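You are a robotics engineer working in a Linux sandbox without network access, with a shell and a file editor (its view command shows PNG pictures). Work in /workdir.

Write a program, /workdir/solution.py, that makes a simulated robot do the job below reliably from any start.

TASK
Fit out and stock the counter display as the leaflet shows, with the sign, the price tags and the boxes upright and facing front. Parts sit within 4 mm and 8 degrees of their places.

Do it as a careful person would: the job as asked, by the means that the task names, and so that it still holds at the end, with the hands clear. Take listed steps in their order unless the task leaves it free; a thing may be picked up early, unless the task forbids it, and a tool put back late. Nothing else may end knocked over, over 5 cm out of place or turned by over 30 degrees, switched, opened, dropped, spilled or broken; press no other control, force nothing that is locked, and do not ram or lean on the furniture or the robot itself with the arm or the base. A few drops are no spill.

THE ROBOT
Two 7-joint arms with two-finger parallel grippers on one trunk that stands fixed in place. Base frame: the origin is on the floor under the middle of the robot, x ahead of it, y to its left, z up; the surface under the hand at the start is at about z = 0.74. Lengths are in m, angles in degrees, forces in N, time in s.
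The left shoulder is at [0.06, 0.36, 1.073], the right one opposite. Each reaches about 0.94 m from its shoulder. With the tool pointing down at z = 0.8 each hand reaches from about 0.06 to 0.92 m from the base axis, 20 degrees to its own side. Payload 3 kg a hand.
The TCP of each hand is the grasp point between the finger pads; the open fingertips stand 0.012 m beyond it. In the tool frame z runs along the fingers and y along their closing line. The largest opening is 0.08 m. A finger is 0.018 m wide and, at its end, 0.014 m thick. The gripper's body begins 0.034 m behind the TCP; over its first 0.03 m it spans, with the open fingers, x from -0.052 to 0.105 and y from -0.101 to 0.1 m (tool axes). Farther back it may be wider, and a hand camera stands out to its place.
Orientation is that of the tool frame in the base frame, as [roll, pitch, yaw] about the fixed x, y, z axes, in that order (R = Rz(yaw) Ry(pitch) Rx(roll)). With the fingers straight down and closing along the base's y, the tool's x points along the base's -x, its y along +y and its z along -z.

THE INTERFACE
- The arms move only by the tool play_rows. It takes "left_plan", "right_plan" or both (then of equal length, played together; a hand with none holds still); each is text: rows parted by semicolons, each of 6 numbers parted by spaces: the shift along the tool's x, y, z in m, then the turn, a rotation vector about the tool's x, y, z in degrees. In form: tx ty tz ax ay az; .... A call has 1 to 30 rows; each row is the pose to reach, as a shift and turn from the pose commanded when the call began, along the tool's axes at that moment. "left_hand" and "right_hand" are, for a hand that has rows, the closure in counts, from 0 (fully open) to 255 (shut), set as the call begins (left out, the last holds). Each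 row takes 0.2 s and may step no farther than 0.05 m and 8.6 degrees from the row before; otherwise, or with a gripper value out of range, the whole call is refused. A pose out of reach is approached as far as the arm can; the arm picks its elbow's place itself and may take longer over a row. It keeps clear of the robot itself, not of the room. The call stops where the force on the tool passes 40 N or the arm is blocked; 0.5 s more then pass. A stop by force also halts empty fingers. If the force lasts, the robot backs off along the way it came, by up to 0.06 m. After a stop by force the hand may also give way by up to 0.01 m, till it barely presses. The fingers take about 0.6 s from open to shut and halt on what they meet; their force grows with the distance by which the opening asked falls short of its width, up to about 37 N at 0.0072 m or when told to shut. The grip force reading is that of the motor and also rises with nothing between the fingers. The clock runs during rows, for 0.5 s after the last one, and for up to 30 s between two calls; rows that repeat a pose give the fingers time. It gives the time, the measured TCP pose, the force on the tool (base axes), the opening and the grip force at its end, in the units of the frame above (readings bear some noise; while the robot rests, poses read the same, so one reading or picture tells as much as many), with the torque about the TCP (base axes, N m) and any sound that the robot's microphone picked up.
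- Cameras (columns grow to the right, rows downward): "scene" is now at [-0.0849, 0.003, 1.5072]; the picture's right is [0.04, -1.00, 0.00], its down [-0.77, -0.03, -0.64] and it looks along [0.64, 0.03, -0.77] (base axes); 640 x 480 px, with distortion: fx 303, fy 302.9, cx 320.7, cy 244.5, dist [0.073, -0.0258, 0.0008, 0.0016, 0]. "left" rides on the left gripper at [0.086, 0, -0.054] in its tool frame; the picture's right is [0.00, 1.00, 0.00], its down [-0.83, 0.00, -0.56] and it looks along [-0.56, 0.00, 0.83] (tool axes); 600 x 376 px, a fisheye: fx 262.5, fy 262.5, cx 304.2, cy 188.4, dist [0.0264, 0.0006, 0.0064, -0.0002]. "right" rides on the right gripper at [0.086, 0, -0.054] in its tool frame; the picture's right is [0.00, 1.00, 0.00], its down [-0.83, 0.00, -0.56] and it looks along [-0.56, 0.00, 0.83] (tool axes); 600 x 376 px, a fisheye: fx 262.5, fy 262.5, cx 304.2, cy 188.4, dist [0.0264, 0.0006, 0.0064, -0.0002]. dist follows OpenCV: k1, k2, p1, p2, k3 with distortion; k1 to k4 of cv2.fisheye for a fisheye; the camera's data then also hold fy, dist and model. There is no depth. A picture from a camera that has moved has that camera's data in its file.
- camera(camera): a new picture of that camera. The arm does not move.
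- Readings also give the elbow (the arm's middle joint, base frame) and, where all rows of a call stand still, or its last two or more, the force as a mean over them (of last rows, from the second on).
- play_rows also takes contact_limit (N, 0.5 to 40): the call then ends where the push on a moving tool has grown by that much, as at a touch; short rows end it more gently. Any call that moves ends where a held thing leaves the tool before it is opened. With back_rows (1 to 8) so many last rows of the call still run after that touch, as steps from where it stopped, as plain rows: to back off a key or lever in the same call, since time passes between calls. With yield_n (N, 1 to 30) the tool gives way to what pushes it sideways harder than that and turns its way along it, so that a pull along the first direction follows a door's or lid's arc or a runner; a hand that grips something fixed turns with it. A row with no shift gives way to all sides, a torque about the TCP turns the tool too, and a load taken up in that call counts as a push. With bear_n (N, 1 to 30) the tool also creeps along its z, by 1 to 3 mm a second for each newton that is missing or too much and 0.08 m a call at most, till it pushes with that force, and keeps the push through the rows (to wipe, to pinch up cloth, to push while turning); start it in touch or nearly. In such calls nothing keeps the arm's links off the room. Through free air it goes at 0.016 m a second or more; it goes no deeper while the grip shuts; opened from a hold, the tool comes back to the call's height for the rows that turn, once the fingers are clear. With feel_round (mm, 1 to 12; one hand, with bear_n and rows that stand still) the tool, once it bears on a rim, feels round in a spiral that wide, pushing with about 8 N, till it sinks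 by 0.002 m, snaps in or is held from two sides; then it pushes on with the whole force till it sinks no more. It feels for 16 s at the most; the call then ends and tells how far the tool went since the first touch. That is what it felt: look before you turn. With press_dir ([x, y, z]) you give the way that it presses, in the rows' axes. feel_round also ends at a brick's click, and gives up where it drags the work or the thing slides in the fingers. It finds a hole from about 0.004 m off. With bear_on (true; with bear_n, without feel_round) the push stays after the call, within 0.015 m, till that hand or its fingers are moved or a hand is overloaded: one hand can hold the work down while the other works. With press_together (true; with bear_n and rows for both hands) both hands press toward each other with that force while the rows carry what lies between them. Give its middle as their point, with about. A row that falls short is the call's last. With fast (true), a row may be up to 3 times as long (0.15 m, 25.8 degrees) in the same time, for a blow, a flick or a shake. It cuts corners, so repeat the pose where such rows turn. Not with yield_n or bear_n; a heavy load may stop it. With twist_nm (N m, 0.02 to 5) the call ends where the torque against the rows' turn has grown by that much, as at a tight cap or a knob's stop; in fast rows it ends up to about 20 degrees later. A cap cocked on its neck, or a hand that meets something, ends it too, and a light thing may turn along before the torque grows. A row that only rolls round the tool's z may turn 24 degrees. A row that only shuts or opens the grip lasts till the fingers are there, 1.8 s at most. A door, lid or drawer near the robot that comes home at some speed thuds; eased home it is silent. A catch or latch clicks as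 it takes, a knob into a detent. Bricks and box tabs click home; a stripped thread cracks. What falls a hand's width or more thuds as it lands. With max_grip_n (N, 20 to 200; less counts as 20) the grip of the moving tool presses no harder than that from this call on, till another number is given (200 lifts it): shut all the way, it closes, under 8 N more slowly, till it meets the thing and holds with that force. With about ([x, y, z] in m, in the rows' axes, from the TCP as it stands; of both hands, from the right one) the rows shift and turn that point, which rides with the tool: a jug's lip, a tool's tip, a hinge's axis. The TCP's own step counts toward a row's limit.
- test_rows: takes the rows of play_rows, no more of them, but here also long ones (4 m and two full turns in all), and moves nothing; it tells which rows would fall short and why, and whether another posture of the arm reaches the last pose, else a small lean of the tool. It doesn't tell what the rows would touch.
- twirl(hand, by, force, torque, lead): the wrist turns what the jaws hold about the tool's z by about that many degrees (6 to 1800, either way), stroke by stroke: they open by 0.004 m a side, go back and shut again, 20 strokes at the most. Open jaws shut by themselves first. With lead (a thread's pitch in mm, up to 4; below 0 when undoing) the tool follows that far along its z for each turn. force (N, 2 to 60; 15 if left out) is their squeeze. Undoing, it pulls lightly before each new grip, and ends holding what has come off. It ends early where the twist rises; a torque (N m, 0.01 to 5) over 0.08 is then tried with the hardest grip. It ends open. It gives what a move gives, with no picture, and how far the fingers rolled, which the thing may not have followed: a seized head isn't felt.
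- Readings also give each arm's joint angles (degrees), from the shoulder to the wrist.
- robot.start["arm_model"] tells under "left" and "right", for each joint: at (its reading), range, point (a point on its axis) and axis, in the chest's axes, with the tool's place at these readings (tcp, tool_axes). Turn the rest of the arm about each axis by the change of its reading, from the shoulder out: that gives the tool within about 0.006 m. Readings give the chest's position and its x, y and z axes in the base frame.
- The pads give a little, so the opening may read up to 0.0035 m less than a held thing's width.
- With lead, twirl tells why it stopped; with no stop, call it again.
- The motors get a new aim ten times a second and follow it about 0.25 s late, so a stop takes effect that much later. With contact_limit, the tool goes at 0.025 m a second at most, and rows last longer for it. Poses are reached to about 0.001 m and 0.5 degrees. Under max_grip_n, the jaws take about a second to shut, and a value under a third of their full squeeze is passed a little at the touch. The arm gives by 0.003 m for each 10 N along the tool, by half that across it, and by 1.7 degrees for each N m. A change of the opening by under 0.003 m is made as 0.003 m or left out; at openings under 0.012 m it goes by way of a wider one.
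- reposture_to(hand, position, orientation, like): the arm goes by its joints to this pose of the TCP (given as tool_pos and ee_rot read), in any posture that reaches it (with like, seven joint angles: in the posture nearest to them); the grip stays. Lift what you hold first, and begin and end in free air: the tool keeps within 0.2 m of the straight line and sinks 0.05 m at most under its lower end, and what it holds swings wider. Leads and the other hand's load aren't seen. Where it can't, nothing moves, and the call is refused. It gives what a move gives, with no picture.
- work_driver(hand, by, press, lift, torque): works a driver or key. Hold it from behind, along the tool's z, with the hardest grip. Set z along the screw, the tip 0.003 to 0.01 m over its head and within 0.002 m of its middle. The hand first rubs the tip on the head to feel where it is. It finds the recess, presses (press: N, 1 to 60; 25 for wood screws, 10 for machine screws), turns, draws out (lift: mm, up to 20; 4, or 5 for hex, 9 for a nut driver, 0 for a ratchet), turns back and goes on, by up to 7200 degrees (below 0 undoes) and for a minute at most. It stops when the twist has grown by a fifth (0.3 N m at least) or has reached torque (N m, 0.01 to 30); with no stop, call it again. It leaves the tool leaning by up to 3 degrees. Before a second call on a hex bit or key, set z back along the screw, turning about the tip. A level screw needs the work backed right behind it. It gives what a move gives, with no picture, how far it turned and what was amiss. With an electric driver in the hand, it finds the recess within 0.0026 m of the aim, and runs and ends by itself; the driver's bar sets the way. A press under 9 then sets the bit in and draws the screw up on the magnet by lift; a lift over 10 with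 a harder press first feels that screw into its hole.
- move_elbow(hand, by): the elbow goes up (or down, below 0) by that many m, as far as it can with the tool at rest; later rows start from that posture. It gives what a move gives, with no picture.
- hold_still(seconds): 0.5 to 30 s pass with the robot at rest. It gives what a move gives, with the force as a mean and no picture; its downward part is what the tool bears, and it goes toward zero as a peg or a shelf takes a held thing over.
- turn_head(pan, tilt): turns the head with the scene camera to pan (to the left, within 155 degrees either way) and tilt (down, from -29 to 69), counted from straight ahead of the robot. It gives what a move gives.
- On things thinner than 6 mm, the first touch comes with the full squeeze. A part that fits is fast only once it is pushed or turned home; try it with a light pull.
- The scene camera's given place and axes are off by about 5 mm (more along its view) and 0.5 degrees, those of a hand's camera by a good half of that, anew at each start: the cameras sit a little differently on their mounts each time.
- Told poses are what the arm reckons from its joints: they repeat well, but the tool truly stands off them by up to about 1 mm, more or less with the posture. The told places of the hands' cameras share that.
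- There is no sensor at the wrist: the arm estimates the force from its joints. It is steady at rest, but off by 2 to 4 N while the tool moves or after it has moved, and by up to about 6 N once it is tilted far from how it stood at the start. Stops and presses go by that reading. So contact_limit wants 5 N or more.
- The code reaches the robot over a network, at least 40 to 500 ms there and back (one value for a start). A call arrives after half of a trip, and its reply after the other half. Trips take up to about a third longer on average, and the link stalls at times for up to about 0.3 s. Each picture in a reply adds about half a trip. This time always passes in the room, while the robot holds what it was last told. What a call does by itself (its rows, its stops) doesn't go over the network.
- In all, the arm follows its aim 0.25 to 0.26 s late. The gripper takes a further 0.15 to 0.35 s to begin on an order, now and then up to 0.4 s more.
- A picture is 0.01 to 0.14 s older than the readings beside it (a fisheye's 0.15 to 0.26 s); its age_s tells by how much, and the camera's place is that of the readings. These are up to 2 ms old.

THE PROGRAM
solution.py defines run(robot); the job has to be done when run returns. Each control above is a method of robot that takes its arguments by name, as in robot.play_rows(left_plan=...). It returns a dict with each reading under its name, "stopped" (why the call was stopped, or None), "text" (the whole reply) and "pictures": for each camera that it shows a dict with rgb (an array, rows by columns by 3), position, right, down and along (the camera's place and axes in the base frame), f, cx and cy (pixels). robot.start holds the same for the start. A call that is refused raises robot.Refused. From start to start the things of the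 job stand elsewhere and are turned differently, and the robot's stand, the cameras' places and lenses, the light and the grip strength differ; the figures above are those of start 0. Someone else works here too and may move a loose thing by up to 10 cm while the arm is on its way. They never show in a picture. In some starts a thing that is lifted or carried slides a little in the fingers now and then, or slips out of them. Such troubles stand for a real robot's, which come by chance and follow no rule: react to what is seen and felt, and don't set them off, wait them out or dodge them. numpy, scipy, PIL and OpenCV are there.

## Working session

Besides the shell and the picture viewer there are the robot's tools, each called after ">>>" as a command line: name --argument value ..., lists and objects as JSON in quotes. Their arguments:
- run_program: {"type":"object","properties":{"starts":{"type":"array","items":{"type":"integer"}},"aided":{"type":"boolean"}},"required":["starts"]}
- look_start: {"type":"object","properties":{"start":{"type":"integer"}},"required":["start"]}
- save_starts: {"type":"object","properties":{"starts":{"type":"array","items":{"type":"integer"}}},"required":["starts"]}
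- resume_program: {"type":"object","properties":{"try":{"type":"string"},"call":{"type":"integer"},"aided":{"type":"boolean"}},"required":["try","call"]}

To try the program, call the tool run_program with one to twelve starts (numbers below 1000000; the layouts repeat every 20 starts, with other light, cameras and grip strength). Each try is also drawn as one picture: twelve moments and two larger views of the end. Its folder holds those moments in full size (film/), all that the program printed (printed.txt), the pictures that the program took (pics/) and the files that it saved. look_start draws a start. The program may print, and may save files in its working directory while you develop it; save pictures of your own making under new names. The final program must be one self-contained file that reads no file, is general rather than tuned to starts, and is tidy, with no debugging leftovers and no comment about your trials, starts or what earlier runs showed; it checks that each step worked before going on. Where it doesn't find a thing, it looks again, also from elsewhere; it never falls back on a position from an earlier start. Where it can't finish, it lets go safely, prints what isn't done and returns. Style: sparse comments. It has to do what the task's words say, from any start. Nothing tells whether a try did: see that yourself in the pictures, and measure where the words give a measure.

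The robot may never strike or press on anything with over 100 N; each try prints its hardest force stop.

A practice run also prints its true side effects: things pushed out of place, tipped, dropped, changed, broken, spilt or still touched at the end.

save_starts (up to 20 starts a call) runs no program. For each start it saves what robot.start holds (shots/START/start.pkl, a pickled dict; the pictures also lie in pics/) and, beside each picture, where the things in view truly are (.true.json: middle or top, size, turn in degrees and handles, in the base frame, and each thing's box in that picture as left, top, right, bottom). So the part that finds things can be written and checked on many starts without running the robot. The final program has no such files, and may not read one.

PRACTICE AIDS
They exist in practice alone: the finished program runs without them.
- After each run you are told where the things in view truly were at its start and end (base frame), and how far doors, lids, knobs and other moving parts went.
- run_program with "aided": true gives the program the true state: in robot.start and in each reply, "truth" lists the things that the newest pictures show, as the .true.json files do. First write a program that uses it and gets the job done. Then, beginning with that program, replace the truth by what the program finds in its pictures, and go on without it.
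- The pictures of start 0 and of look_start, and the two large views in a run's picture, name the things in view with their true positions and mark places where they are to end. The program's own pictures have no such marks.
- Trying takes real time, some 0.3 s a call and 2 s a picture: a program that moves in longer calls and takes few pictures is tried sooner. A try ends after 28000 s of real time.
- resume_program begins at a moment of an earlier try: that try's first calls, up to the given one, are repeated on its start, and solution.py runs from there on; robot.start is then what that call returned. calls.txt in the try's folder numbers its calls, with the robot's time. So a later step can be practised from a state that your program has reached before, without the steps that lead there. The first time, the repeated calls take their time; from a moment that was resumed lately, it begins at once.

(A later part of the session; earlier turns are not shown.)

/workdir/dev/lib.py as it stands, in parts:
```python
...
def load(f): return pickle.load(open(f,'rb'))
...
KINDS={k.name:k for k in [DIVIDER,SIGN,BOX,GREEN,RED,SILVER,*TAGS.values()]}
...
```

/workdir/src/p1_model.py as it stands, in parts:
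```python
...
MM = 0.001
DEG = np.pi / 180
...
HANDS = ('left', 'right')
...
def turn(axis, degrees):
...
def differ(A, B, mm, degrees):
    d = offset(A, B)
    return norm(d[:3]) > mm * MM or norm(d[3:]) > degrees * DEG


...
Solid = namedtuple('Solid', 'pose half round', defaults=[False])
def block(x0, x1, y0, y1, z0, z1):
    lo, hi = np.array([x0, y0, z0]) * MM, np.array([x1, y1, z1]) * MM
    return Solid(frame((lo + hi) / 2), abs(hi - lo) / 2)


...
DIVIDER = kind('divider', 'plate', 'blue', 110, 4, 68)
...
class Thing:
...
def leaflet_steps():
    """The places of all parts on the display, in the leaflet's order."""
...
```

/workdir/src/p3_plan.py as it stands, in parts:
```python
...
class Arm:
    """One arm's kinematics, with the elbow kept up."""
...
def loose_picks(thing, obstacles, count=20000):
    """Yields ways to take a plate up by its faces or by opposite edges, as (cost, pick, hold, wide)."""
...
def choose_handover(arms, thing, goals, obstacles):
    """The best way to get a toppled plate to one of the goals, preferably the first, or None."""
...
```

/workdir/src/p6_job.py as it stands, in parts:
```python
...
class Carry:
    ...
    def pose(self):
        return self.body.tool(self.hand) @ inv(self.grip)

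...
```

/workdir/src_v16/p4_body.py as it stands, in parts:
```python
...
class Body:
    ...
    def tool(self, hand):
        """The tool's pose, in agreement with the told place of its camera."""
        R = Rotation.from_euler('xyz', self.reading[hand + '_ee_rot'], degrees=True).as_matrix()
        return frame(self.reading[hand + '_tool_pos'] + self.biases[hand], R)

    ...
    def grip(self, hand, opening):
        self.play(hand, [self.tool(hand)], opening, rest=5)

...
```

```bash
cd /workdir && cat > tmp/t50.py <<'EOF'
exec(open('/workdir/dev/lib.py').read())
for run,e,T,bl in load('tmp/fallen.pkl'):
    k=KINDS[e['kind']]; th=Thing(k,T)
    if not th.toppled: continue
    n=int(run.split('start')[1]); st=load(f'data/{n}/start.pkl'); arms={h:Arm(st,h) for h in HANDS}
    if k==DIVIDER and T[2,2]<0: th.pose=T@turn('x',180)
    obs=[Solid(*s) for s in bl]+[block(0,2000,-1000,1000,700,740)]
    pl=[p for p in leaflet_steps() if p.kind==k][0]; t0=time.time()
    best=min(p[0] for p in loose_picks(th,obs))
    h=choose_handover(arms,th,[e['display']@pl.pose,e['pose']],obs)
    s='%s %-10s th%4.0f best pick %.1f'%(run[-2:],k.name,np.arctan2(th.pose[2,1],th.pose[2,2])/DEG,best)
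    if h:
        g=h.grasp; tool=th.pose@h.pick
        s+=' | %s takes c%.1f axis%d tilt%.0f at%s B s%.0f ln%.0f goal%d meet z%s %s'%(g.hand,g.cost,abs(h.hold[:3,1]).argmax(),np.arccos(-tool[2,2])/DEG,(h.hold[:3,3]/MM).round(),g.grip[0,3]/MM,np.arcsin(g.grip[0,2])/DEG,differ(g.release,e['pose'],1,1),(h.meeting@h.hold)[:3,2],(h.meeting@g.grip)[:3,2])
    print(s,'%.0fs'%(time.time()-t0),flush=True)
EOF
timeout 570 python3 tmp/t50.py
```

```text
t1 yellow tag th -57 best pick 0.0 8s
t1 green tag  th -53 best pick 0.0 8s
10 divider    th  65 best pick 135.8 3s
10 divider    th -69 best pick 65.6 3s
10 green tag  th-109 best pick 0.6 | right takes c5.6 axis0 tilt6 at[ 0. -4.  4.] B s-6 ln0 goal1 meet z[-0.26 -0.74 -0.62] [-0.04  0.81 -0.58] 7s
10 white tag  th  91 best pick 3.2 | right takes c5.4 axis0 tilt1 at[ -0.  10. -17.] B s2 ln-2 goal1 meet z[-0.41 -0.64 -0.65] [ 0.43  0.54 -0.72] 7s
14 divider    th  88 best pick 4.1 | right takes c9.4 axis2 tilt2 at[ 3. 10.  0.] B s-41 ln33 goal1 meet z[-0.4  -0.59 -0.7 ] [ 0.39  0.58 -0.71] 6s
14 divider    th -70 best pick 57.9 3s
14 yellow tag th -89 best pick 3.6 | left takes c9.3 axis0 tilt1 at[ -0. -10. -11.] B s-22 ln20 goal1 meet z[-0.07  0.71 -0.7 ] [-0.21 -0.68 -0.71] 7s
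14 green tag  th 103 best pick 1.7 | left takes c4.4 axis0 tilt3 at[-0.  7. -0.] B s-13 ln3 goal1 meet z[-0.18  0.81 -0.56] [-0.29 -0.78 -0.55] 7s
14 white tag  th -57 best pick 0.0 8s
14 red tag    th 103 best pick 1.4 | left takes c3.5 axis0 tilt8 at[ 0.  7. -2.] B s-6 ln-0 goal1 meet z[-0.12  0.85 -0.51] [-0.34 -0.78 -0.52] 7s
18 divider    th  47 best pick 1.9 7s
18 yellow tag th -59 best pick 0.0 8s
18 green tag  th -71 best pick 0.0 | right takes c13.5 axis2 tilt19 at[-25. -10.  -0.] B s23 ln-29 goal1 meet z[-0.42 -0.58 -0.7 ] [ 0.36  0.59 -0.73] 10s
18 white tag  th -56 best pick 0.0 8s
t3 divider    th  62 best pick 3.7 10s
t3 yellow tag th -91 best pick 0.0 | right takes c8.6 axis2 tilt1 at[-16. -10.   0.] B s25 ln-40 goal1 meet z[-0.29 -0.66 -0.69] [ 0.    0.73 -0.69] 10s
t3 green tag  th-109 best pick 0.6 | left takes c7.7 axis0 tilt7 at[ 0. -4.  7.] B s-23 ln20 goal1 meet z[-0.17  0.75 -0.64] [-0.04 -0.79 -0.62] 7s
t3 white tag  th -56 best pick 0.0 8s
t7 divider    th  62 best pick 3.5 | right takes c13.3 axis2 tilt29 at[-4.  9.  0.] B s-38 ln43 goal1 meet z[-0.3  -0.72 -0.63] [ 0.14  0.69 -0.71] 9s
```

```bash
cd /workdir; ls; wc -l src/*; cat build.sh; cat src/p1_model.py
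```

```text
build.sh
data
dev
pics
runs
shots
solution.py
src
src_v12
src_v15
src_v16
start0
tmp
  220 src/p1_model.py
  507 src/p2_vision.py
  280 src/p3_plan.py
  152 src/p4_body.py
  188 src/p5_room.py
  316 src/p6_job.py
 1663 total
#!/bin/sh
# build.sh dev|final
cd /workdir
if [ "$1" = final ]; then cat src/p*.py | grep -v '#DEV' > solution.py; else cat src/p*.py dev/hooks.py > solution.py; fi
python3 -m py_compile solution.py && rm -rf __pycache__; wc -l solution.py
"""Fits out and stocks the counter display as its leaflet shows."""
from collections import namedtuple
from contextlib import suppress
from itertools import chain, cycle, product

import cv2
import numpy as np
from numpy.linalg import inv, norm
from scipy.ndimage import gaussian_filter1d, map_coordinates
from scipy.spatial.transform import Rotation

MM = 0.001
DEG = np.pi / 180
TABLE = 0.74
OPEN = 0.08
HANDS = ('left', 'right')
RANDOM = np.random.default_rng(0)


# ---------------------------------------------------------------- geometry

def frame(p=(0, 0, 0), R=np.eye(3)):
    T = np.eye(4)
    T[:3, :3], T[:3, 3] = R, p
    return T


def frames(p, R):
    T = np.tile(np.eye(4), (len(R), 1, 1))
    T[:, :3, :3], T[:, :3, 3] = R, p
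    return T


def turns(axes, degrees):
    return Rotation.from_euler(axes, np.reshape(degrees, (-1, len(axes))), degrees=True).as_matrix()


def shift(x=0, y=0, z=0):
    return frame((x, y, z))


def turn(axis, degrees):
    i = 'xyz'.index(axis)
    j, k = (i + 1) % 3, (i + 2) % 3
    T = np.eye(4)
    T[j, j] = T[k, k] = np.cos(degrees * DEG)
    T[k, j] = np.sin(degrees * DEG)
    T[j, k] = -T[k, j]
    return T


def nudge(d):
    return frame(d[:3], Rotation.from_rotvec(d[3:6]).as_matrix())


def offset(A, B):
    """Shift and rotation vector that lead from pose A to pose B, in A's axes."""
    T = inv(A) @ B
    return np.r_[T[:3, 3], Rotation.from_matrix(T[:3, :3]).as_rotvec()]


def differ(A, B, mm, degrees):
    d = offset(A, B)
    return norm(d[:3]) > mm * MM or norm(d[3:]) > degrees * DEG


def blend(A, B, t):
    return A @ nudge(offset(A, B) * t)


def apply(T, P):
    return np.asarray(P) @ T[:3, :3].T + T[:3, 3]


def unit(v):
    return v / (norm(v, axis=-1, keepdims=True) + 1e-12)


def heading(T):
    return np.arctan2(T[1, 0], T[0, 0]) / DEG


def level(T):
    return shift(*T[:3, 3]) @ turn('z', heading(T))


DOWN = turn('y', 180)

# A box, or if round a cylinder along its x axis.
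Solid = namedtuple('Solid', 'pose half round', defaults=[False])


def block(x0, x1, y0, y1, z0, z1):
    lo, hi = np.array([x0, y0, z0]) * MM, np.array([x1, y1, z1]) * MM
    return Solid(frame((lo + hi) / 2), abs(hi - lo) / 2)


def placed(T, solids):
    return [s._replace(pose=T @ s.pose) for s in solids]


# ---------------------------------------------------------------- the kit
# A thing's x runs along it, its z up, and its printed front faces -y.

Kind = namedtuple('Kind', 'name form colour half')


def kind(name, form, colour, *size):
    return Kind(name, form, colour, tuple(s * MM / 2 for s in size))


DIVIDER = kind('divider', 'plate', 'blue', 110, 4, 68)
SIGN = kind('sign', 'plate', 'orange', 200, 3, 150)
TAGS = {c: kind(c + ' tag', 'plate', c, 72, 3, 58) for c in ('yellow', 'green', 'white', 'red')}
BOX = kind('box', 'box', 'yellow', 200, 45, 45)
GREEN, RED, SILVER = (kind(c + ' roll', 'roll', c, 198.5, 46, 46) for c in ('green', 'red', 'silver'))
BEVEL = 3.5 * MM


class Thing:
    def __init__(self, kind, pose):
        self.kind, self.pose = kind, pose

    @property
    def solid(self):
        return Solid(self.pose, np.array(self.kind.half), self.kind.form == 'roll')

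    @property
    def toppled(self):
        return self.kind.form == 'plate' and self.pose[2, 2] < np.cos(30 * DEG)


def tipped(kind, end, degrees):
    """The move that tips a thing up about the foot of its end 1 or -1."""
    foot = shift(end * kind.half[0], 0, -kind.half[2])
    return foot @ turn('y', end * degrees) @ inv(foot)


# The display's x runs to the right, its y to the back and its z up from the table; in mm.
LOWER, UPPER = (-73.1, 24.8), (74.8, 85.4)
LOWER_TAGS, UPPER_TAGS, SIGN_SLOT = (-145.7, 9.8), (2.2, 70), (147.3, 85)
BAY = 112.5

HOLDERS = [block(-6.2, 6.2, y - 60, y + 60, z, z + 15) for y, z in (LOWER, UPPER)]
HOLDERS += [block(x - 41, x + 41, y - 5.7, y + 5.7, z, z + 15)
            for x in (-BAY, BAY) for y, z in (LOWER_TAGS, UPPER_TAGS)]
HOLDERS += [block(-105, 105, SIGN_SLOT[0] - 5.6, SIGN_SLOT[0] + 5.6, 85, 114.6)]
BASE = [block(-222, 222, -153.5, 153.5, 0, 9.6)]
TIERS = [block(-222, 222, -140, -4, 10, LOWER[1]), block(-222, 222, -4, 153, 10, 70),
         block(-222, 222, 8.1, 153, 70, UPPER[1])]
WALLS = [block(s * 218.5, s * 222, y - 64, y + 64, z, z + 30) for s in (-1, 1) for y, z in (LOWER, UPPER)]
DISPLAY = HOLDERS + BASE + TIERS + WALLS

LEAFLET = Solid(turn('x', -27.5) @ shift(z=0.15), np.array([0.21, 0.005, 0.15]))

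Place = namedtuple('Place', 'name kind pose')


def seat_pose(kind, x, y, foot):
    return shift(x * MM, y * MM, (foot - 0.8) * MM + kind.half[2])


def leaflet_steps():
    """The places of all parts on the display, in the leaflet's order."""
    steps = []

    def add(name, kind, x, y, foot, yaw=0):
        steps.append(Place(name, kind, seat_pose(kind, x, y, foot) @ turn('z', yaw)))

    def pair(name, kind, x, tier, spread):
        add(name + ', back', kind, x, tier[0] + spread, tier[1])
        add(name + ', front', kind, x, tier[0] - spread, tier[1])

    def top_roll(kind, x, tier):
        add(kind.name + ', top', kind, x, tier[0], tier[1] + 34)

    add('upper divider', DIVIDER, 0, *UPPER, yaw=90)
    add('lower divider', DIVIDER, 0, *LOWER, yaw=90)
    add('sign', SIGN, 0, *SIGN_SLOT)
    for colour, x, row in (('yellow', -BAY, UPPER_TAGS), ('green', BAY, UPPER_TAGS),
                           ('white', -BAY, LOWER_TAGS), ('red', BAY, LOWER_TAGS)):
        add(colour + ' tag', TAGS[colour], x, *row)
    pair('box', BOX, -BAY, UPPER, 30.75)
    pair('top box', BOX, -BAY, (UPPER[0], UPPER[1] + 45), 30.75)
    pair(GREEN.name, GREEN, BAY, UPPER, 31)
    top_roll(GREEN, BAY, UPPER)
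    pair(RED.name, RED, BAY, LOWER, 31)
    pair(SILVER.name, SILVER, -BAY, LOWER, 31)
    top_roll(RED, BAY, LOWER)
    top_roll(SILVER, -BAY, LOWER)
    return steps


# ---------------------------------------------------------------- the hand

CAMERA = frame((0.086, 0, -0.054), np.array([[0, 1, 0], [-0.8264, 0, -0.563], [-0.563, 0, 0.8264]]).T)
PALM = [block(-20, 20, -101, 101, -66, -34), block(-31, 31, -103, 103, -110, -66)]
WRIST = [block(20, 113, -16, 16, -110, -45), block(-53, -20, -16, 16, -85, -45),
         block(-26, 26, -103, 103, -155, -110), block(-26, 26, -46, 46, -260, -110),
         block(-38, 38, -37, 37, -260, -110), block(-46, 46, -26, 26, -260, -110)]


def other(hand):
    return HANDS[1 - HANDS.index(hand)]


def fingers(opening):
    y = opening / MM / 2
    return [block(-w, w, s * y, s * (y + thick), z0, z1) for s in (-1, 1)
            for w, thick, z0, z1 in ((9, 14.5, -7, 12), (9, 17.5, -12, -7), (10, 21, -18, -12), (11, 26, -34, -18))]


def pads(opening):
    y = opening / MM / 2
    return [block(-8.4, 8.6, s * (y - 0.2), s * (y + 8.9), -4.8, 11) for s in (-1, 1)]


def hand_solids(opening):
    return fingers(opening) + PALM + WRIST
```

```bash
cd /workdir; cat src/p2_vision.py
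```

```text
# ---------------------------------------------------------------- pictures

def ramp(x, zero, one):
    return np.clip((x - zero) / (one - zero), 0, 1)


def white_point(rgb):
    """The colour of the bright grey surfaces in a picture."""
    px = rgb[::3, ::3].reshape(-1, 3).astype(float)
    px = px[(px.max(1) > 60) & (px.max(1) < 245)]
    tint = np.ones(3)
    for limit in (0.35, 0.2, 0.12):
        q = px / tint
        grey = px[1 - q.min(1) / q.max(1) < limit]
        if len(grey) < 50:
            return np.full(3, 170.0)
        grey = grey[grey.sum(1) >= np.median(grey.sum(1))]
        tint = np.median(grey / grey.mean(1, keepdims=True), 0)
    return tint * np.percentile(grey.mean(1), 70)


# Hue from and to in degrees, and the saturations at which the colour begins and is sure.
HUES = {'red': (-15, 20, 0.25, 0.42), 'orange': (27, 41.5, 0.72, 0.85), 'yellow': (41, 60, 0.3, 0.45),
        'green': (72, 165, 0.22, 0.38), 'blue': (200, 245, 0.25, 0.42), 'wood': (22, 40, 0.18, 0.32)}


class View:
    """A picture with its camera."""

    def __init__(self, picture, mount=np.eye(4), white=None, hand=None, opening=None):
        self.hand, self.opening = hand, opening
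        u, _, v = np.linalg.svd(np.array([picture['right'], picture['down'], picture['along']], float).T)
        self.told = frame(picture['position'], u @ v)
        self.pose, self.tool = self.told @ mount, self.told @ inv(CAMERA)
        self.focal = np.array([picture['f'], picture.get('fy', picture['f'])])
        self.centre = np.array([picture['cx'], picture['cy']])
        self.dist = np.array(picture['dist'], float)
        self.fisheye = picture['model'] == 'fisheye'
        self.white = white_point(picture['rgb']) if white is None else white
        self.rgb = cv2.GaussianBlur((picture['rgb'] / self.white).astype(np.float32), (0, 0), 0.6)
        self.hsv = cv2.cvtColor(self.rgb, cv2.COLOR_RGB2HSV)
        self.colours = {}
        self.usable = np.zeros(self.rgb.shape[:2], np.uint8)
        self.usable[3:-3, 3:-3] = 1
        if self.fisheye:
            rows, cols = np.indices(self.usable.shape)
            self.usable[np.hypot(cols - self.centre[0], rows - self.centre[1]) > 1.06 * self.focal[0]] = 0
        self.in_frame = self.usable.copy()
        if hand:
            self.cover(placed(self.tool, fingers(opening) + PALM))

    @property
    def eye(self):
        return self.pose[:3, 3]

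    def project(self, P):
        q = (P - self.eye) @ self.pose[:3, :3]
        k = self.dist
        if self.fisheye:
            r = np.hypot(q[..., 0], q[..., 1]) + 1e-12
            t = np.arctan2(r, q[..., 2])
            xy = q[..., :2] * (t * np.polyval([*k[::-1], 1], np.minimum(t * t, 2.5)) / r)[..., None]
        else:
            x, y = np.moveaxis(q[..., :2] / np.maximum(q[..., 2:], 1e-3), -1, 0)
            r2 = np.minimum(x * x + y * y, 2.5)
            grow = np.polyval([k[4], k[1], k[0], 1], r2)
            xy = np.stack([x * grow + 2 * k[2] * x * y + k[3] * (r2 + 2 * x * x),
                           y * grow + 2 * k[3] * x * y + k[2] * (r2 + 2 * y * y)], -1)
        return xy * self.focal + self.centre

    def cover(self, solids, margin=2.5 * MM):
        """Marks the pixels that these solids fill as unusable."""
        corners = np.array(list(product((-1, 0, 1), repeat=3)))
        for s in solids:
            size = s.half + margin
            pieces = int(size.max() / 0.008) + 1
            along = np.eye(3)[size.argmax()] * size / pieces
            for k in range(1 - pieces, pieces, 2):
                uv = self.project(apply(s.pose, corners * (size - along * (pieces - 1)) + k * along))
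                cv2.fillConvexPoly(self.usable, cv2.convexHull(uv.clip(-2000, 2000).round().astype(np.int32)), 0)

    def sample(self, image, uv):
        return map_coordinates(image, [uv[..., 1], uv[..., 0]], order=1)

    def shows(self, P, solids=(), mask=None):
        mask = np.float32(self.usable if mask is None else mask)
        return (self.sample(mask, self.project(P)) > 0.99) & ~hidden(P, self.eye, solids)

    def colour(self, name):
        """How surely each pixel has this colour, from 0 to 1."""
        if name not in self.colours:
            self.colours[name] = self.classify(name)
        return self.colours[name]

    def classify(self, name):
        hue, sat, value = np.moveaxis(self.hsv, -1, 0)
        if name == 'dark':
            return ramp(value / (cv2.morphologyEx(value, cv2.MORPH_CLOSE, np.ones((21, 21))) + 0.02), 0.75, 0.5)
        if name == 'print':
            return ramp(cv2.blur(abs(value - cv2.blur(value, (3, 3))), (5, 5)), 0.006, 0.016)
        if name == 'text':
            return np.minimum(4 * cv2.blur(self.colour('dark') * ramp(sat, 0.35, 0.2), (9, 9)), 1)
        if name in ('white', 'silver'):
            return np.maximum(ramp(sat, 0.27, 0.15) * ramp(value, 0.25, 0.4), self.colour('blue'))
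        first, last, faint, strong = HUES[name]
        hue = (hue + 60) % 360 - 60
        found = ramp(hue, first - 2, first + 2) * ramp(hue, last + 2, last - 2) * ramp(sat, faint, strong)
        if name == 'wood':
            found = found * ramp(sat, 0.88, 0.78)
        return found * ramp(value, 0.08, 0.16)


def hidden(P, eye, solids):
    """Which of the points lie behind one of the solids."""
    out = np.zeros(len(P), bool)
    for s in solids:
        back = inv(s.pose)
        p, half = apply(back, P), s.half - 0.4 * MM
        d = apply(back, eye) - p + 1e-12
        a, b = (-half - p) / d, (half - p) / d
        enter, leave = np.minimum(a, b).max(1).clip(0, 1), np.maximum(a, b).min(1).clip(0, 1)
        hit = enter < leave
        if s.round:
            t = np.clip(-(p * d)[:, 1:].sum(1) / (d * d)[:, 1:].sum(1), enter, leave)
            hit &= norm((p + t[:, None] * d)[:, 1:], axis=1) < half[1]
        out |= hit
    return out


# ---------------------------------------------------------------- fitting models to edges

def outline(solid, eye, creases=()):
    """Points on a solid's outline and on its creases along these axes, with their tangents and outward normals."""
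    e, half, axes = apply(inv(solid.pose), eye), solid.half, np.eye(3)
    step = max(norm(np.maximum(abs(e) - half, 0)) / 70, 0.7 * MM)
    parts = []

    def line(middle, axis, normal):
        n = max(int(2 * half[axis] / step), 2)
        along = np.linspace(-1, 1, n) * max(half[axis] - 0.6 * step, 0.2 * half[axis])
        parts.append([middle + np.outer(along, axes[axis]), np.tile(axes[axis], (n, 1)), np.tile(normal, (n, 1))])

    def radial(angle):
        return np.stack([0 * angle, np.cos(angle), np.sin(angle)], -1)

    if solid.round:
        facing, span = np.arctan2(e[2], e[1]), np.arccos(min(half[1] / norm(e[1:]), 1))
        out = radial(np.arange(-np.pi, np.pi, step / half[1]))
        for s in (-1, 1):
            line(half[1] * radial(facing + s * span), 0, radial(facing + s * span))
            rim = s * (half[0] - BEVEL) * axes[0] + (half[1] - BEVEL) * out
            outward, endward = ((e - rim) * out).sum(1), s * (e - rim)[:, 0]
            normal = unit(abs(endward)[:, None] * out + abs(outward)[:, None] * s * axes[0])
            parts.append([x[outward * endward < 0] for x in (rim + BEVEL * normal, np.cross(axes[0], out), normal)])
    else:
        for a, sb, sc in product(range(3), (-1, 1), (-1, 1)):
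            b, c = (a + 1) % 3, (a + 2) % 3
            faces = int(sb * e[b] > half[b]) + int(sc * e[c] > half[c])
            normal = sb * axes[b] + sc * axes[c]
            if faces == 1 or (faces == 2 and a in creases):
                line(normal * half, a, normal)
    if not parts:
        return np.zeros((3, 0, 3))
    P, tangent, normal = (np.concatenate(x) for x in zip(*parts))
    return apply(solid.pose, P), tangent @ solid.pose[:3, :3].T, normal @ solid.pose[:3, :3].T


# Model points; the pixels they move outward per metre; the pixels to the edge found; its weight.
Edges = namedtuple('Edges', 'P slope miss weight')


def find_edges(view, solids, blockers, reach, style, creases=(), mask=None):
    """Seeks the solids' outline within reach pixels. The style is 'dark', 'light' or the solids' colour."""
    P, tangent, normal = (np.concatenate(x) for x in zip(*[outline(s, view.eye, creases) for s in solids]))
    # A white plate's top may merge with what lies behind it, but never with the duller faces under it.
    lit = (style == 'white') & (normal[:, 2] > 0.5) & (P[:, 2] < view.eye[2] - 0.05)
    normal[lit, 2] = 0
    uv = view.project(P)
    jac = np.stack([(view.project(P + 1e-5 * a) - uv) / 1e-5 for a in np.eye(3)], -1)
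    along = np.einsum('nij,nj->ni', jac, tangent)
    across = unit(along)[:, ::-1] * [1, -1]
    slope = np.einsum('ni,nij->nj', across, jac)
    side = np.where((slope * normal).sum(1, keepdims=True) < 0, -1, 1)
    keep = view.shows(P, blockers, mask) & (norm(along, axis=1) > 0.3 * norm(slope, axis=1))
    P, uv, lit, across, slope = P[keep], uv[keep], lit[keep], (across * side)[keep], (slope * side)[keep]
    if not len(P):
        return Edges(P, slope, np.zeros(0), np.zeros(0))

    s = np.arange(-reach - 1.5, reach + 1.51, 0.25)
    probes = uv[:, None] + s[:, None] * across[:, None]
    r, g, b = (gaussian_filter1d(view.sample(view.rgb[..., c], probes), 2, order=1) * 4 for c in range(3))
    light, trust = (r + g + b) / 3, np.ones(r.shape)
    if style in ('dark', 'light'):
        strength = light if style == 'dark' else abs(light)
    else:
        strength = np.sqrt((r - g) ** 2 + ((r + g) / 2 - b) ** 2 + (0.6 * light) ** 2)
        trust = ramp(gaussian_filter1d(view.sample(view.colour(style), probes), 5, order=1) * 4, 0.08, 0.02)
        trust[lit] *= light[lit] < 0
    left, mid, right = strength[:, 4:-6], strength[:, 5:-5], strength[:, 6:-4]
    peaks = np.where((mid >= left) & (mid > right), mid * trust[:, 5:-5], 0)
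    best = np.arange(len(P)), (peaks * np.exp(-0.5 * (s[5:-5] / reach) ** 2)).argmax(1)
    bend = np.minimum(left[best] - 2 * mid[best] + right[best], -1e-9)
    miss = s[5:-5][best[1]] + 0.25 * np.clip(0.5 * (left[best] - right[best]) / bend, -1, 1)
    return Edges(P, slope, miss, ramp(peaks[best], 0.015, 0.06))


def leverage(edges, T):
    """How the edge points move in the picture with a small shift and turn of frame T."""
    return np.c_[edges.slope @ T[:3, :3], np.cross(edges.P - T[:3, 3], edges.slope) @ T[:3, :3]]


def robust_step(J, miss, weight, sigma, drift, scale):
    """A Gauss-Newton step that heeds the prior, from which the values have drifted so far."""
    step = np.zeros(len(sigma))
    for width in (3 * scale, 1.5 * scale, scale, scale):
        w = weight / (1 + ((miss - J @ step) / width) ** 2) ** 2 / 1.5 ** 2
        H = J.T @ (J * w[:, None]) + np.diag(sigma ** -2.0)
        step = np.linalg.solve(H, J.T @ (w * miss) - drift / sigma ** 2)
    return step


def spread(x, y, z, roll, pitch, yaw):
    return np.maximum([x * MM, y * MM, z * MM, roll * DEG, pitch * DEG, yaw * DEG], 1e-6)


# The pose; the share of the visible outline that met an edge; how many points did; that share at the ends.
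Fit = namedtuple('Fit', 'pose support count ends')


def fit_pose(edges_at, start, sigma, reaches):
    pose, sigma, fringe = start, np.r_[sigma, 0.4], 0.0
    for reach in reaches:
        edges = edges_at(pose, reach)
        J = np.c_[leverage(edges, pose), np.ones(len(edges.P))]
        drift = np.r_[offset(start, pose), 0]
        step = robust_step(J, edges.miss, edges.weight, sigma, drift, reach / 2.5)
        pose, fringe = pose @ nudge(step), step[6]
    met = (abs(edges.miss - J @ step) < 1.0) & (edges.weight > 0.3)
    ends = abs(unit(edges.slope) @ pose[:3, 0]) > 0.4
    return Fit(pose, met.sum() / max(len(met), 1), met.sum(), (met[ends].sum() + 1) / (ends.sum() + 1))


def join(edge_sets):
    return Edges(*(np.concatenate(x) for x in zip(*edge_sets)))


def fit_thing(views, thing, blockers, sigma, reaches=(5, 4, 3, 2, 2)):
    creases = {BOX: (0, 1, 2), TAGS['white']: (0,)}.get(thing.kind, ())

    def edges_at(pose, reach):
        solid = thing.solid._replace(pose=pose)
        return join([find_edges(v, [solid], blockers, reach, thing.kind.colour, creases) for v in views])
    return fit_pose(edges_at, thing.pose, sigma, reaches)


def refit(views, thing, blockers, sigma, starts=(shift(-6 * MM), shift(6 * MM))):
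    """The best of the fits from the thing's pose and from the other starts, which are given in its frame."""
    fits = [fit_thing(views, Thing(thing.kind, thing.pose @ T), blockers, sigma) for T in (np.eye(4), *starts)]
    return max(fits, key=lambda fit: fit.support + 0.01 * (fit is fits[0]))


def display_edges(view, pose, blockers, reach):
    blockers = placed(pose, DISPLAY) + blockers
    return join([find_edges(view, placed(pose, HOLDERS + BASE), blockers, reach, 'dark'),
                 find_edges(view, placed(pose, TIERS + WALLS), blockers, reach, 'light')])


def fit_display(view, pose, blockers, focus):
    """The display's pose in this picture, judged mostly by its edges near the point focus."""
    def edges_at(T, reach):
        edges = display_edges(view, T, blockers, reach)
        return edges._replace(weight=edges.weight * (1 + 5 * ramp(norm(edges.P - focus, axis=1), 0.09, 0.04)))
    return fit_pose(edges_at, pose, spread(1.5, 1.5, 0.4, 0, 0, 0.2), (5, 3, 2, 1.5))


def calibrate(views, pose, blockers):
    """Fits the display's pose and the hand cameras' mounts to the display's and the finger pads' edges."""
    sigma = np.r_[spread(30, 30, 0.2, 0, 0, 5), np.tile(spread(2.5, 2.5, 4, 0.3, 0.3, 0.3), 2),
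                  np.full(3 * len(views), 0.5 * MM), 0.4]
    x = np.zeros(len(sigma))
    for reach in (10, 7, 5, 3, 2, 1.5, 1.5):
        rows, found = [], []
        for n, view in enumerate(views):
            m, own = 6 + 6 * HANDS.index(view.hand), 18 + 3 * n
            view.pose = frame(x[own:own + 3]) @ view.told @ nudge(x[m:m + 6])
            seen = display_edges(view, pose @ nudge(x), blockers, reach)
            tips = placed(frame(x[own:own + 3]) @ view.tool, pads(view.opening))
            tips = find_edges(view, tips, [], 1.5 * reach, 'dark', mask=view.in_frame)
            edges, k = join([seen, tips._replace(weight=tips.weight * (reach < 6))]), len(seen.P)
            J = np.zeros((len(edges.P), len(x)))
            J[:, m:m + 6], J[:, -1] = -leverage(edges, view.pose), 1
            J[:k, :6], J[:k, own:own + 3] = leverage(seen, pose @ nudge(x)), -seen.slope
            rows.append(J)
            found.append(edges)
        J, edges = np.concatenate(rows), join(found)
        step = robust_step(J, edges.miss, edges.weight, sigma, x, reach / 2.5)
        x[:-1] += step[:-1]
    met = (abs(edges.miss - J @ step) < 1.0) & (edges.weight > 0.3)
    mounts = {hand: nudge(x[6 + 6 * i:]) for i, hand in enumerate(HANDS)}
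    return Fit(pose @ nudge(x), met.mean(), met.sum(), 1), mounts


# ---------------------------------------------------------------- prints and held things

def detail(image, blur):
    return cv2.GaussianBlur(image, (0, 0), blur) - cv2.GaussianBlur(image, (0, 0), 2.5 * blur)


def faces_backward(view, thing, blockers):
    """Whether the picture shows that the thing's printed front is on its +y side."""
    a, b, c = np.array(thing.kind.half) / MM
    eye, along = apply(inv(thing.pose), view.eye), np.linspace(-0.7, 0.7, 40) * a
    heights = (0.55, 0.85) if thing.kind == BOX else (-0.2, 0.65)
    face = apply(thing.pose, grid(along, [np.sign(eye[1]) * b], np.linspace(*heights, 20) * c))
    if abs(eye[1]) - b * MM < (0.25 if thing.kind == BOX else 0.15) * norm(eye) or view.shows(face, blockers).mean() < 0.9:
        return False

    def colours(P):
        return [view.sample(view.rgb[..., k], view.project(P)).reshape(40, -1) + 0.03 for k in range(3)]

    red, green, blue = colours(face)
    if thing.kind == BOX:
        top = colours(apply(thing.pose, grid(along, np.linspace(-0.8, 0.8, 9) * b, [c])))
        printed = ramp(np.median(green / red) / np.median(top[1] / top[0]), 1.02, 1.15)
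    else:
        printed = ramp(abs(detail(np.log(red + green + (3 if thing.kind == SIGN else 1) * blue), 0.8)).mean(), 0.013, 0.022)
    return printed == (eye[1] > 0)


def fit_held_plate(view, kind, grip, sigma):
    """Fits a plate that is seen edge-on between the fingers; its sides tell only its sideways place."""
    hand, side = placed(view.tool, fingers(view.opening) + PALM), view.tool[:3, 1]

    def edges_at(T, reach):
        edges = find_edges(view, [Thing(kind, T @ inv(grip)).solid], hand, reach, kind.colour, mask=view.in_frame)
        across = abs(unit(edges.slope) @ side) > 0.7
        slope = np.where(across[:, None], np.outer(edges.slope @ side, side), edges.slope)
        return edges._replace(slope=slope, weight=edges.weight * np.where(across, 0.3, 1))
    return inv(fit_pose(edges_at, view.tool, sigma, (14, 9, 5, 3, 2)).pose @ inv(grip)) @ view.tool


def slide(before, after, kind, grip):
    """How a held box or roll has moved in the tool's frame between two pictures, and how well its print matched."""
    a, b, c = np.array(kind.half) / MM
    ends = grid((-a, a), *[np.arange(-0.8 * b, 0.8 * b, 1.2)] * 2)
    top = grid(np.arange(3 - a, a - 3, 1.2), np.arange(-0.65 * b, 0.65 * b, 1.2), [c])
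    if kind.form == 'roll':
        top[:, 2] = np.sqrt(top[:, 2] ** 2 - top[:, 1] ** 2)
    held = Thing(kind, inv(grip) @ turn('x', np.arctan2(grip[1, 2], -grip[2, 2]) / DEG))
    P = apply(held.pose, np.r_[ends[norm(ends[:, 1:], axis=1) < 0.8 * b * MM], top])
    P = P[before.shows(apply(before.tool, P), placed(before.tool, [held.solid])) & (P[:, 0] > -0.015)]

    def print_at(view, blur, Q):
        red, green, blue = np.moveaxis(view.rgb.clip(0.03, 1.1), -1, 0)
        layers = np.log(red + green + blue), 3 * (red - green) / (red + green + blue)
        uv = view.project(apply(view.tool, Q))
        return np.concatenate([view.sample(np.tanh(4 * detail(layer, blur)), uv) for layer in layers], -1)

    best = np.array([0, 4, 0])
    for blur, count, size in ((6, 2500, 1), (4, 1000, 0.6), (3, 400, 0.25), (1.5, 300, 0.1), (1.5, 200, 0.03)):
        interest = abs(print_at(before, blur, P)).reshape(2, -1).sum(0) + 0.05
        Q = P[RANDOM.choice(len(P), 400, p=interest / interest.sum())]
        X = np.r_[[best, 0 * best], best + RANDOM.normal(size=(count, 3)) * size * [5, 7, 5]]
        moves = np.array([nudge([x * MM, 0, z * MM, 0, pitch * DEG, 0]) for x, z, pitch in X])
        match = unit(print_at(after, blur, Q @ moves[:, :3, :3].transpose(0, 2, 1) + moves[:, None, :3, 3]))
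        match = match @ unit(print_at(before, blur, Q))
        k = (match - 0.01 * norm(X, axis=1)).argmax()
        best = X[k]
    return moves[k], match[k]


# ---------------------------------------------------------------- searching by colour

def sweep(view, probes, centre, extent, cell, yaws):
    """Scores level poses about centre by probes of (image, points that should be lit in it); best first."""
    n = int(extent / cell)
    pad = int(max(norm(points[:, :2], axis=1).max() for _, points in probes) / cell) + 1
    ticks = np.arange(-n - pad, n + pad + 1) * cell
    x, y = np.meshgrid(centre[0] + ticks, centre[1] + ticks, indexing='ij')
    score, pixels = np.ones((len(yaws), 2 * n + 1, 2 * n + 1), np.float32), {}
    for image, points in probes:
        image, layers = np.float32(np.where(view.usable, image, 0.3)), {}
        for z in set(points[:, 2]):
            if z not in pixels:
                pixels[z] = view.project(np.dstack([x, y, np.full(x.shape, centre[2] + z)])).astype(np.float32)
            layers[z] = cv2.remap(image, pixels[z], None, cv2.INTER_LINEAR, borderValue=0.3)
        for plane, yaw in zip(score, yaws):
            cells = np.round(apply(turn('z', yaw), points)[:, :2] / cell).astype(int) + pad
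            total = np.zeros_like(plane)
            for (i, j), z in zip(cells, points[:, 2]):
                total += layers[z][i:i + 2 * n + 1, j:j + 2 * n + 1]
            plane *= total / len(points)
    score = np.array([cv2.GaussianBlur(plane, (0, 0), 0.7) for plane in score])
    best, which, found = score.max(0), score.argmax(0), []
    x, y = x[pad:-pad, pad:-pad], y[pad:-pad, pad:-pad]
    length = norm(probes[0][1][:, :2], axis=1).max()
    while len(found) < 8 and best.max() > 0.15:
        p = np.unravel_index(best.argmax(), best.shape)
        pose = shift(x[p], y[p], centre[2]) @ turn('z', yaws[which[p]])
        found.append((best[p], pose))
        local = abs(np.dstack([x - x[p], y - y[p]]) @ pose[:2, :2])
        best[(local[..., 0] < 1.7 * length) & (local[..., 1] < 0.035)] = 0
    return found


def grid(xs, ys, zs):
    return np.array(list(product(xs, ys, zs)), float) * MM


def both(values):
    return [s * v for v in values for s in (-1, 1)]


def spot_display(view, near=None):
    """Likely poses of the display, from its dark holders on light tiers."""
    dark = view.colour('dark')
    bars = [apply(s.pose, np.outer(np.linspace(-0.8, 0.8, 7), s.half * (s.half == s.half.max())) + s.half * [0, 0, 0.6])
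            for s in HOLDERS]
    floors = [grid(both([25, 70, 120, 170, 205]), [y - 45, y - 25, y + 25, y + 45], [z]) for y, z in (LOWER, UPPER)]
    probes = [(dark, np.concatenate(bars).round(4)), (view.colour('white') * (1 - dark), np.concatenate(floors))]
    if near is None:
        return sweep(view, probes, (0.65, 0, TABLE), 0.45, 4 * MM, np.arange(0, 360, 3))
    return sweep(view, probes, near[:3, 3], 0.05, 2 * MM, heading(near) + np.arange(-6, 6.1, 1))


def colour_probes(view, kind, gap):
    """What a thing of this kind should look like, gap mm inside and outside its outline."""
    a, b, c = np.array(kind.half) / MM
    own, along = view.colour(kind.colour), np.linspace(gap - a, a - gap, 9)
    if kind.form == 'plate':
        face = grid(along, [0], [c - 1.5 * gap, c / 2, 0])
        around = np.r_[grid(both([a + gap]), [0], [0, c / 2, c - gap]), grid(along[1::2], [0], [c + 3 * gap])]
        if kind in (SIGN, DIVIDER):
            return [(own, face), (1 - own, around)]
        wood = np.maximum(view.colour('wood'), view.colour('orange'))
        rim = np.r_[grid(along, [0], [c]), grid(both([a - 1.5]), [0], [0, c / 2])]
        board = grid(along[::2], both([16]), [-c])
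        return [(cv2.dilate(own, np.ones((2, 2))), rim), (1 - wood, face), (wood, around[:6]), (np.maximum(wood, 0.4), np.r_[around[6:], board])]
    if kind.form == 'box':
        around = np.r_[grid(along[::2], both([b + 12]), [c]), grid(both([a + 2 * gap]), [-12, 0, 12], [c])]
        return [(own, grid(along, [gap - b, 0, b - gap], [c])), (1 - 0.7 * own, around)]
    inside = grid(both([15, 45, 75, a - gap] if kind == SILVER else [60, 75, a - gap]), [gap + 2 - b, 0, b - gap - 2], [8])
    around = np.r_[grid(along[::2], both([b + gap + 3]), [0]), grid(both([a + 2 * gap]), [-10, 0, 10], [18])]
    if kind == SILVER:
        return [(own, inside), (0.6 + 0.4 * view.colour('print'), inside), (np.maximum(view.colour('wood'), 0.7 - 0.7 * own), around)]
    return [(own, inside), (1 - own, around)]


def footing(kind):
    """Height of a thing's middle in the rack or on a tray."""
    return TABLE + kind.half[2] + (10 * MM if kind.form == 'plate' else 3.8 * MM)


def spot(view, kind, centre, extent, cell):
    """Likely poses of things of this kind that stand at the height of centre, best first."""
    return sweep(view, colour_probes(view, kind, 1.5 * cell / MM), centre, extent, cell, np.arange(0, 180, 3))


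def spot_fallen(views, kind, origin, ceiling):
    """Likely poses, at any tilt, of a plate that fell from origin and whose lowest point lies under ceiling."""
    a, _, c = np.array(kind.half) / MM
    row, column = np.linspace(-0.8, 0.8, 5) * a, np.linspace(-0.6, 0.6, 3) * c
    parts = (np.r_[grid(row, [0], both([c - 2])), grid(both([a - 2]), [0], column)], grid(row, [0], [-0.75 * c]),
             grid(row / 3, [0], [0.15 * c]), grid(row, [0], both([c + 6])), grid(both([a + 6]), [0], column))

    def poses(X):
        R = turns('yxz', X[:, 3:])
        return level(origin) @ frames(X[:, :3] * MM + np.outer(abs(R[:, 2]) @ kind.half + TABLE - origin[2, 3], [0, 0, 1]), R)

    def score(view, T):
        own = np.where(view.usable, cv2.dilate(view.colour(kind.colour), np.ones((2, 2))), 0.3)
        uv = [view.project(P @ T[:, :3, :3].transpose(0, 2, 1) + T[:, None, :3, 3]) for P in parts]
        rim, foot, middle, over, beside = (view.sample(own, p).mean(1) for p in uv)
        text = view.sample(view.colour('text'), uv[2]).mean(1)
        front = (((view.eye - T[:, :3, 3]) * T[:, :3, 1]).sum(1) < 0) & (kind in TAGS.values())
        return (np.prod(0.1 + np.array([rim, foot, np.where(front, text, middle * (1 - text))]), 0)
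                * np.sqrt((1.1 - over) * (1.1 - beside)))

    low, high = np.array([[-400, -400, 0, -25, -130, -70], [400, 400, (ceiling - TABLE) / MM, 25, 130, 70]])
    X = RANDOM.uniform(low, high, (60000, 6))
    X[:, [0, 1, 3, 5]] = RANDOM.normal(size=(len(X), 4)) * [35, 50, 5, 15]
    for size in (1, 0.7, 0.5, 0.3, 0.2):
        X = X[np.argsort(-np.prod([score(view, poses(X)) for view in views], 0))]
        distinct = np.unique(np.round(X[:, [0, 1, 4]] / 25), axis=0, return_index=True)[1]
        best = X[np.sort(distinct)[:int(100 * size)]]
        X = np.repeat(best, 80, 0)
        X = np.r_[best, (X + RANDOM.normal(size=X.shape) * size * [6, 6, 5, 4, 10, 5]).clip(low, high)]
    return poses(best[:8])


def holder(thing):
    """The slotted holder round a standing plate's foot."""
    a, _, c = np.array(thing.kind.half) / MM
    return placed(thing.pose, [block(-a - 5, a + 5, -5.7, 5.7, -c - 1, (30 if thing.kind == SIGN else 15) - c)])


def spot_leaflet(view):
    """The leaflet on its stand: a leaning printed sheet, brighter than what lies behind it."""
    busy = view.colour('print')
    paper = ramp(cv2.dilate(view.hsv[..., 2], np.ones((3, 3))), 0.75, 0.95) * view.colour('white')
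    sheet = grid(np.linspace(-190, 190, 9), [0], np.linspace(-120, 120, 7))
    rim, around = (np.r_[grid(np.linspace(-200, 200, 9), [0], [149 + k]), grid(both([210 + k]), [0], [0, 60, 120])]
                   for k in (-10, 22))
    probes = [(image, apply(LEAFLET.pose, P).round(3)) for image, P in ((busy, sheet), (paper, rim), (1 - busy, around))]
    return sweep(view, probes, (0.85, 0, TABLE), 0.8, 6 * MM, np.arange(-135, -44, 3))
```

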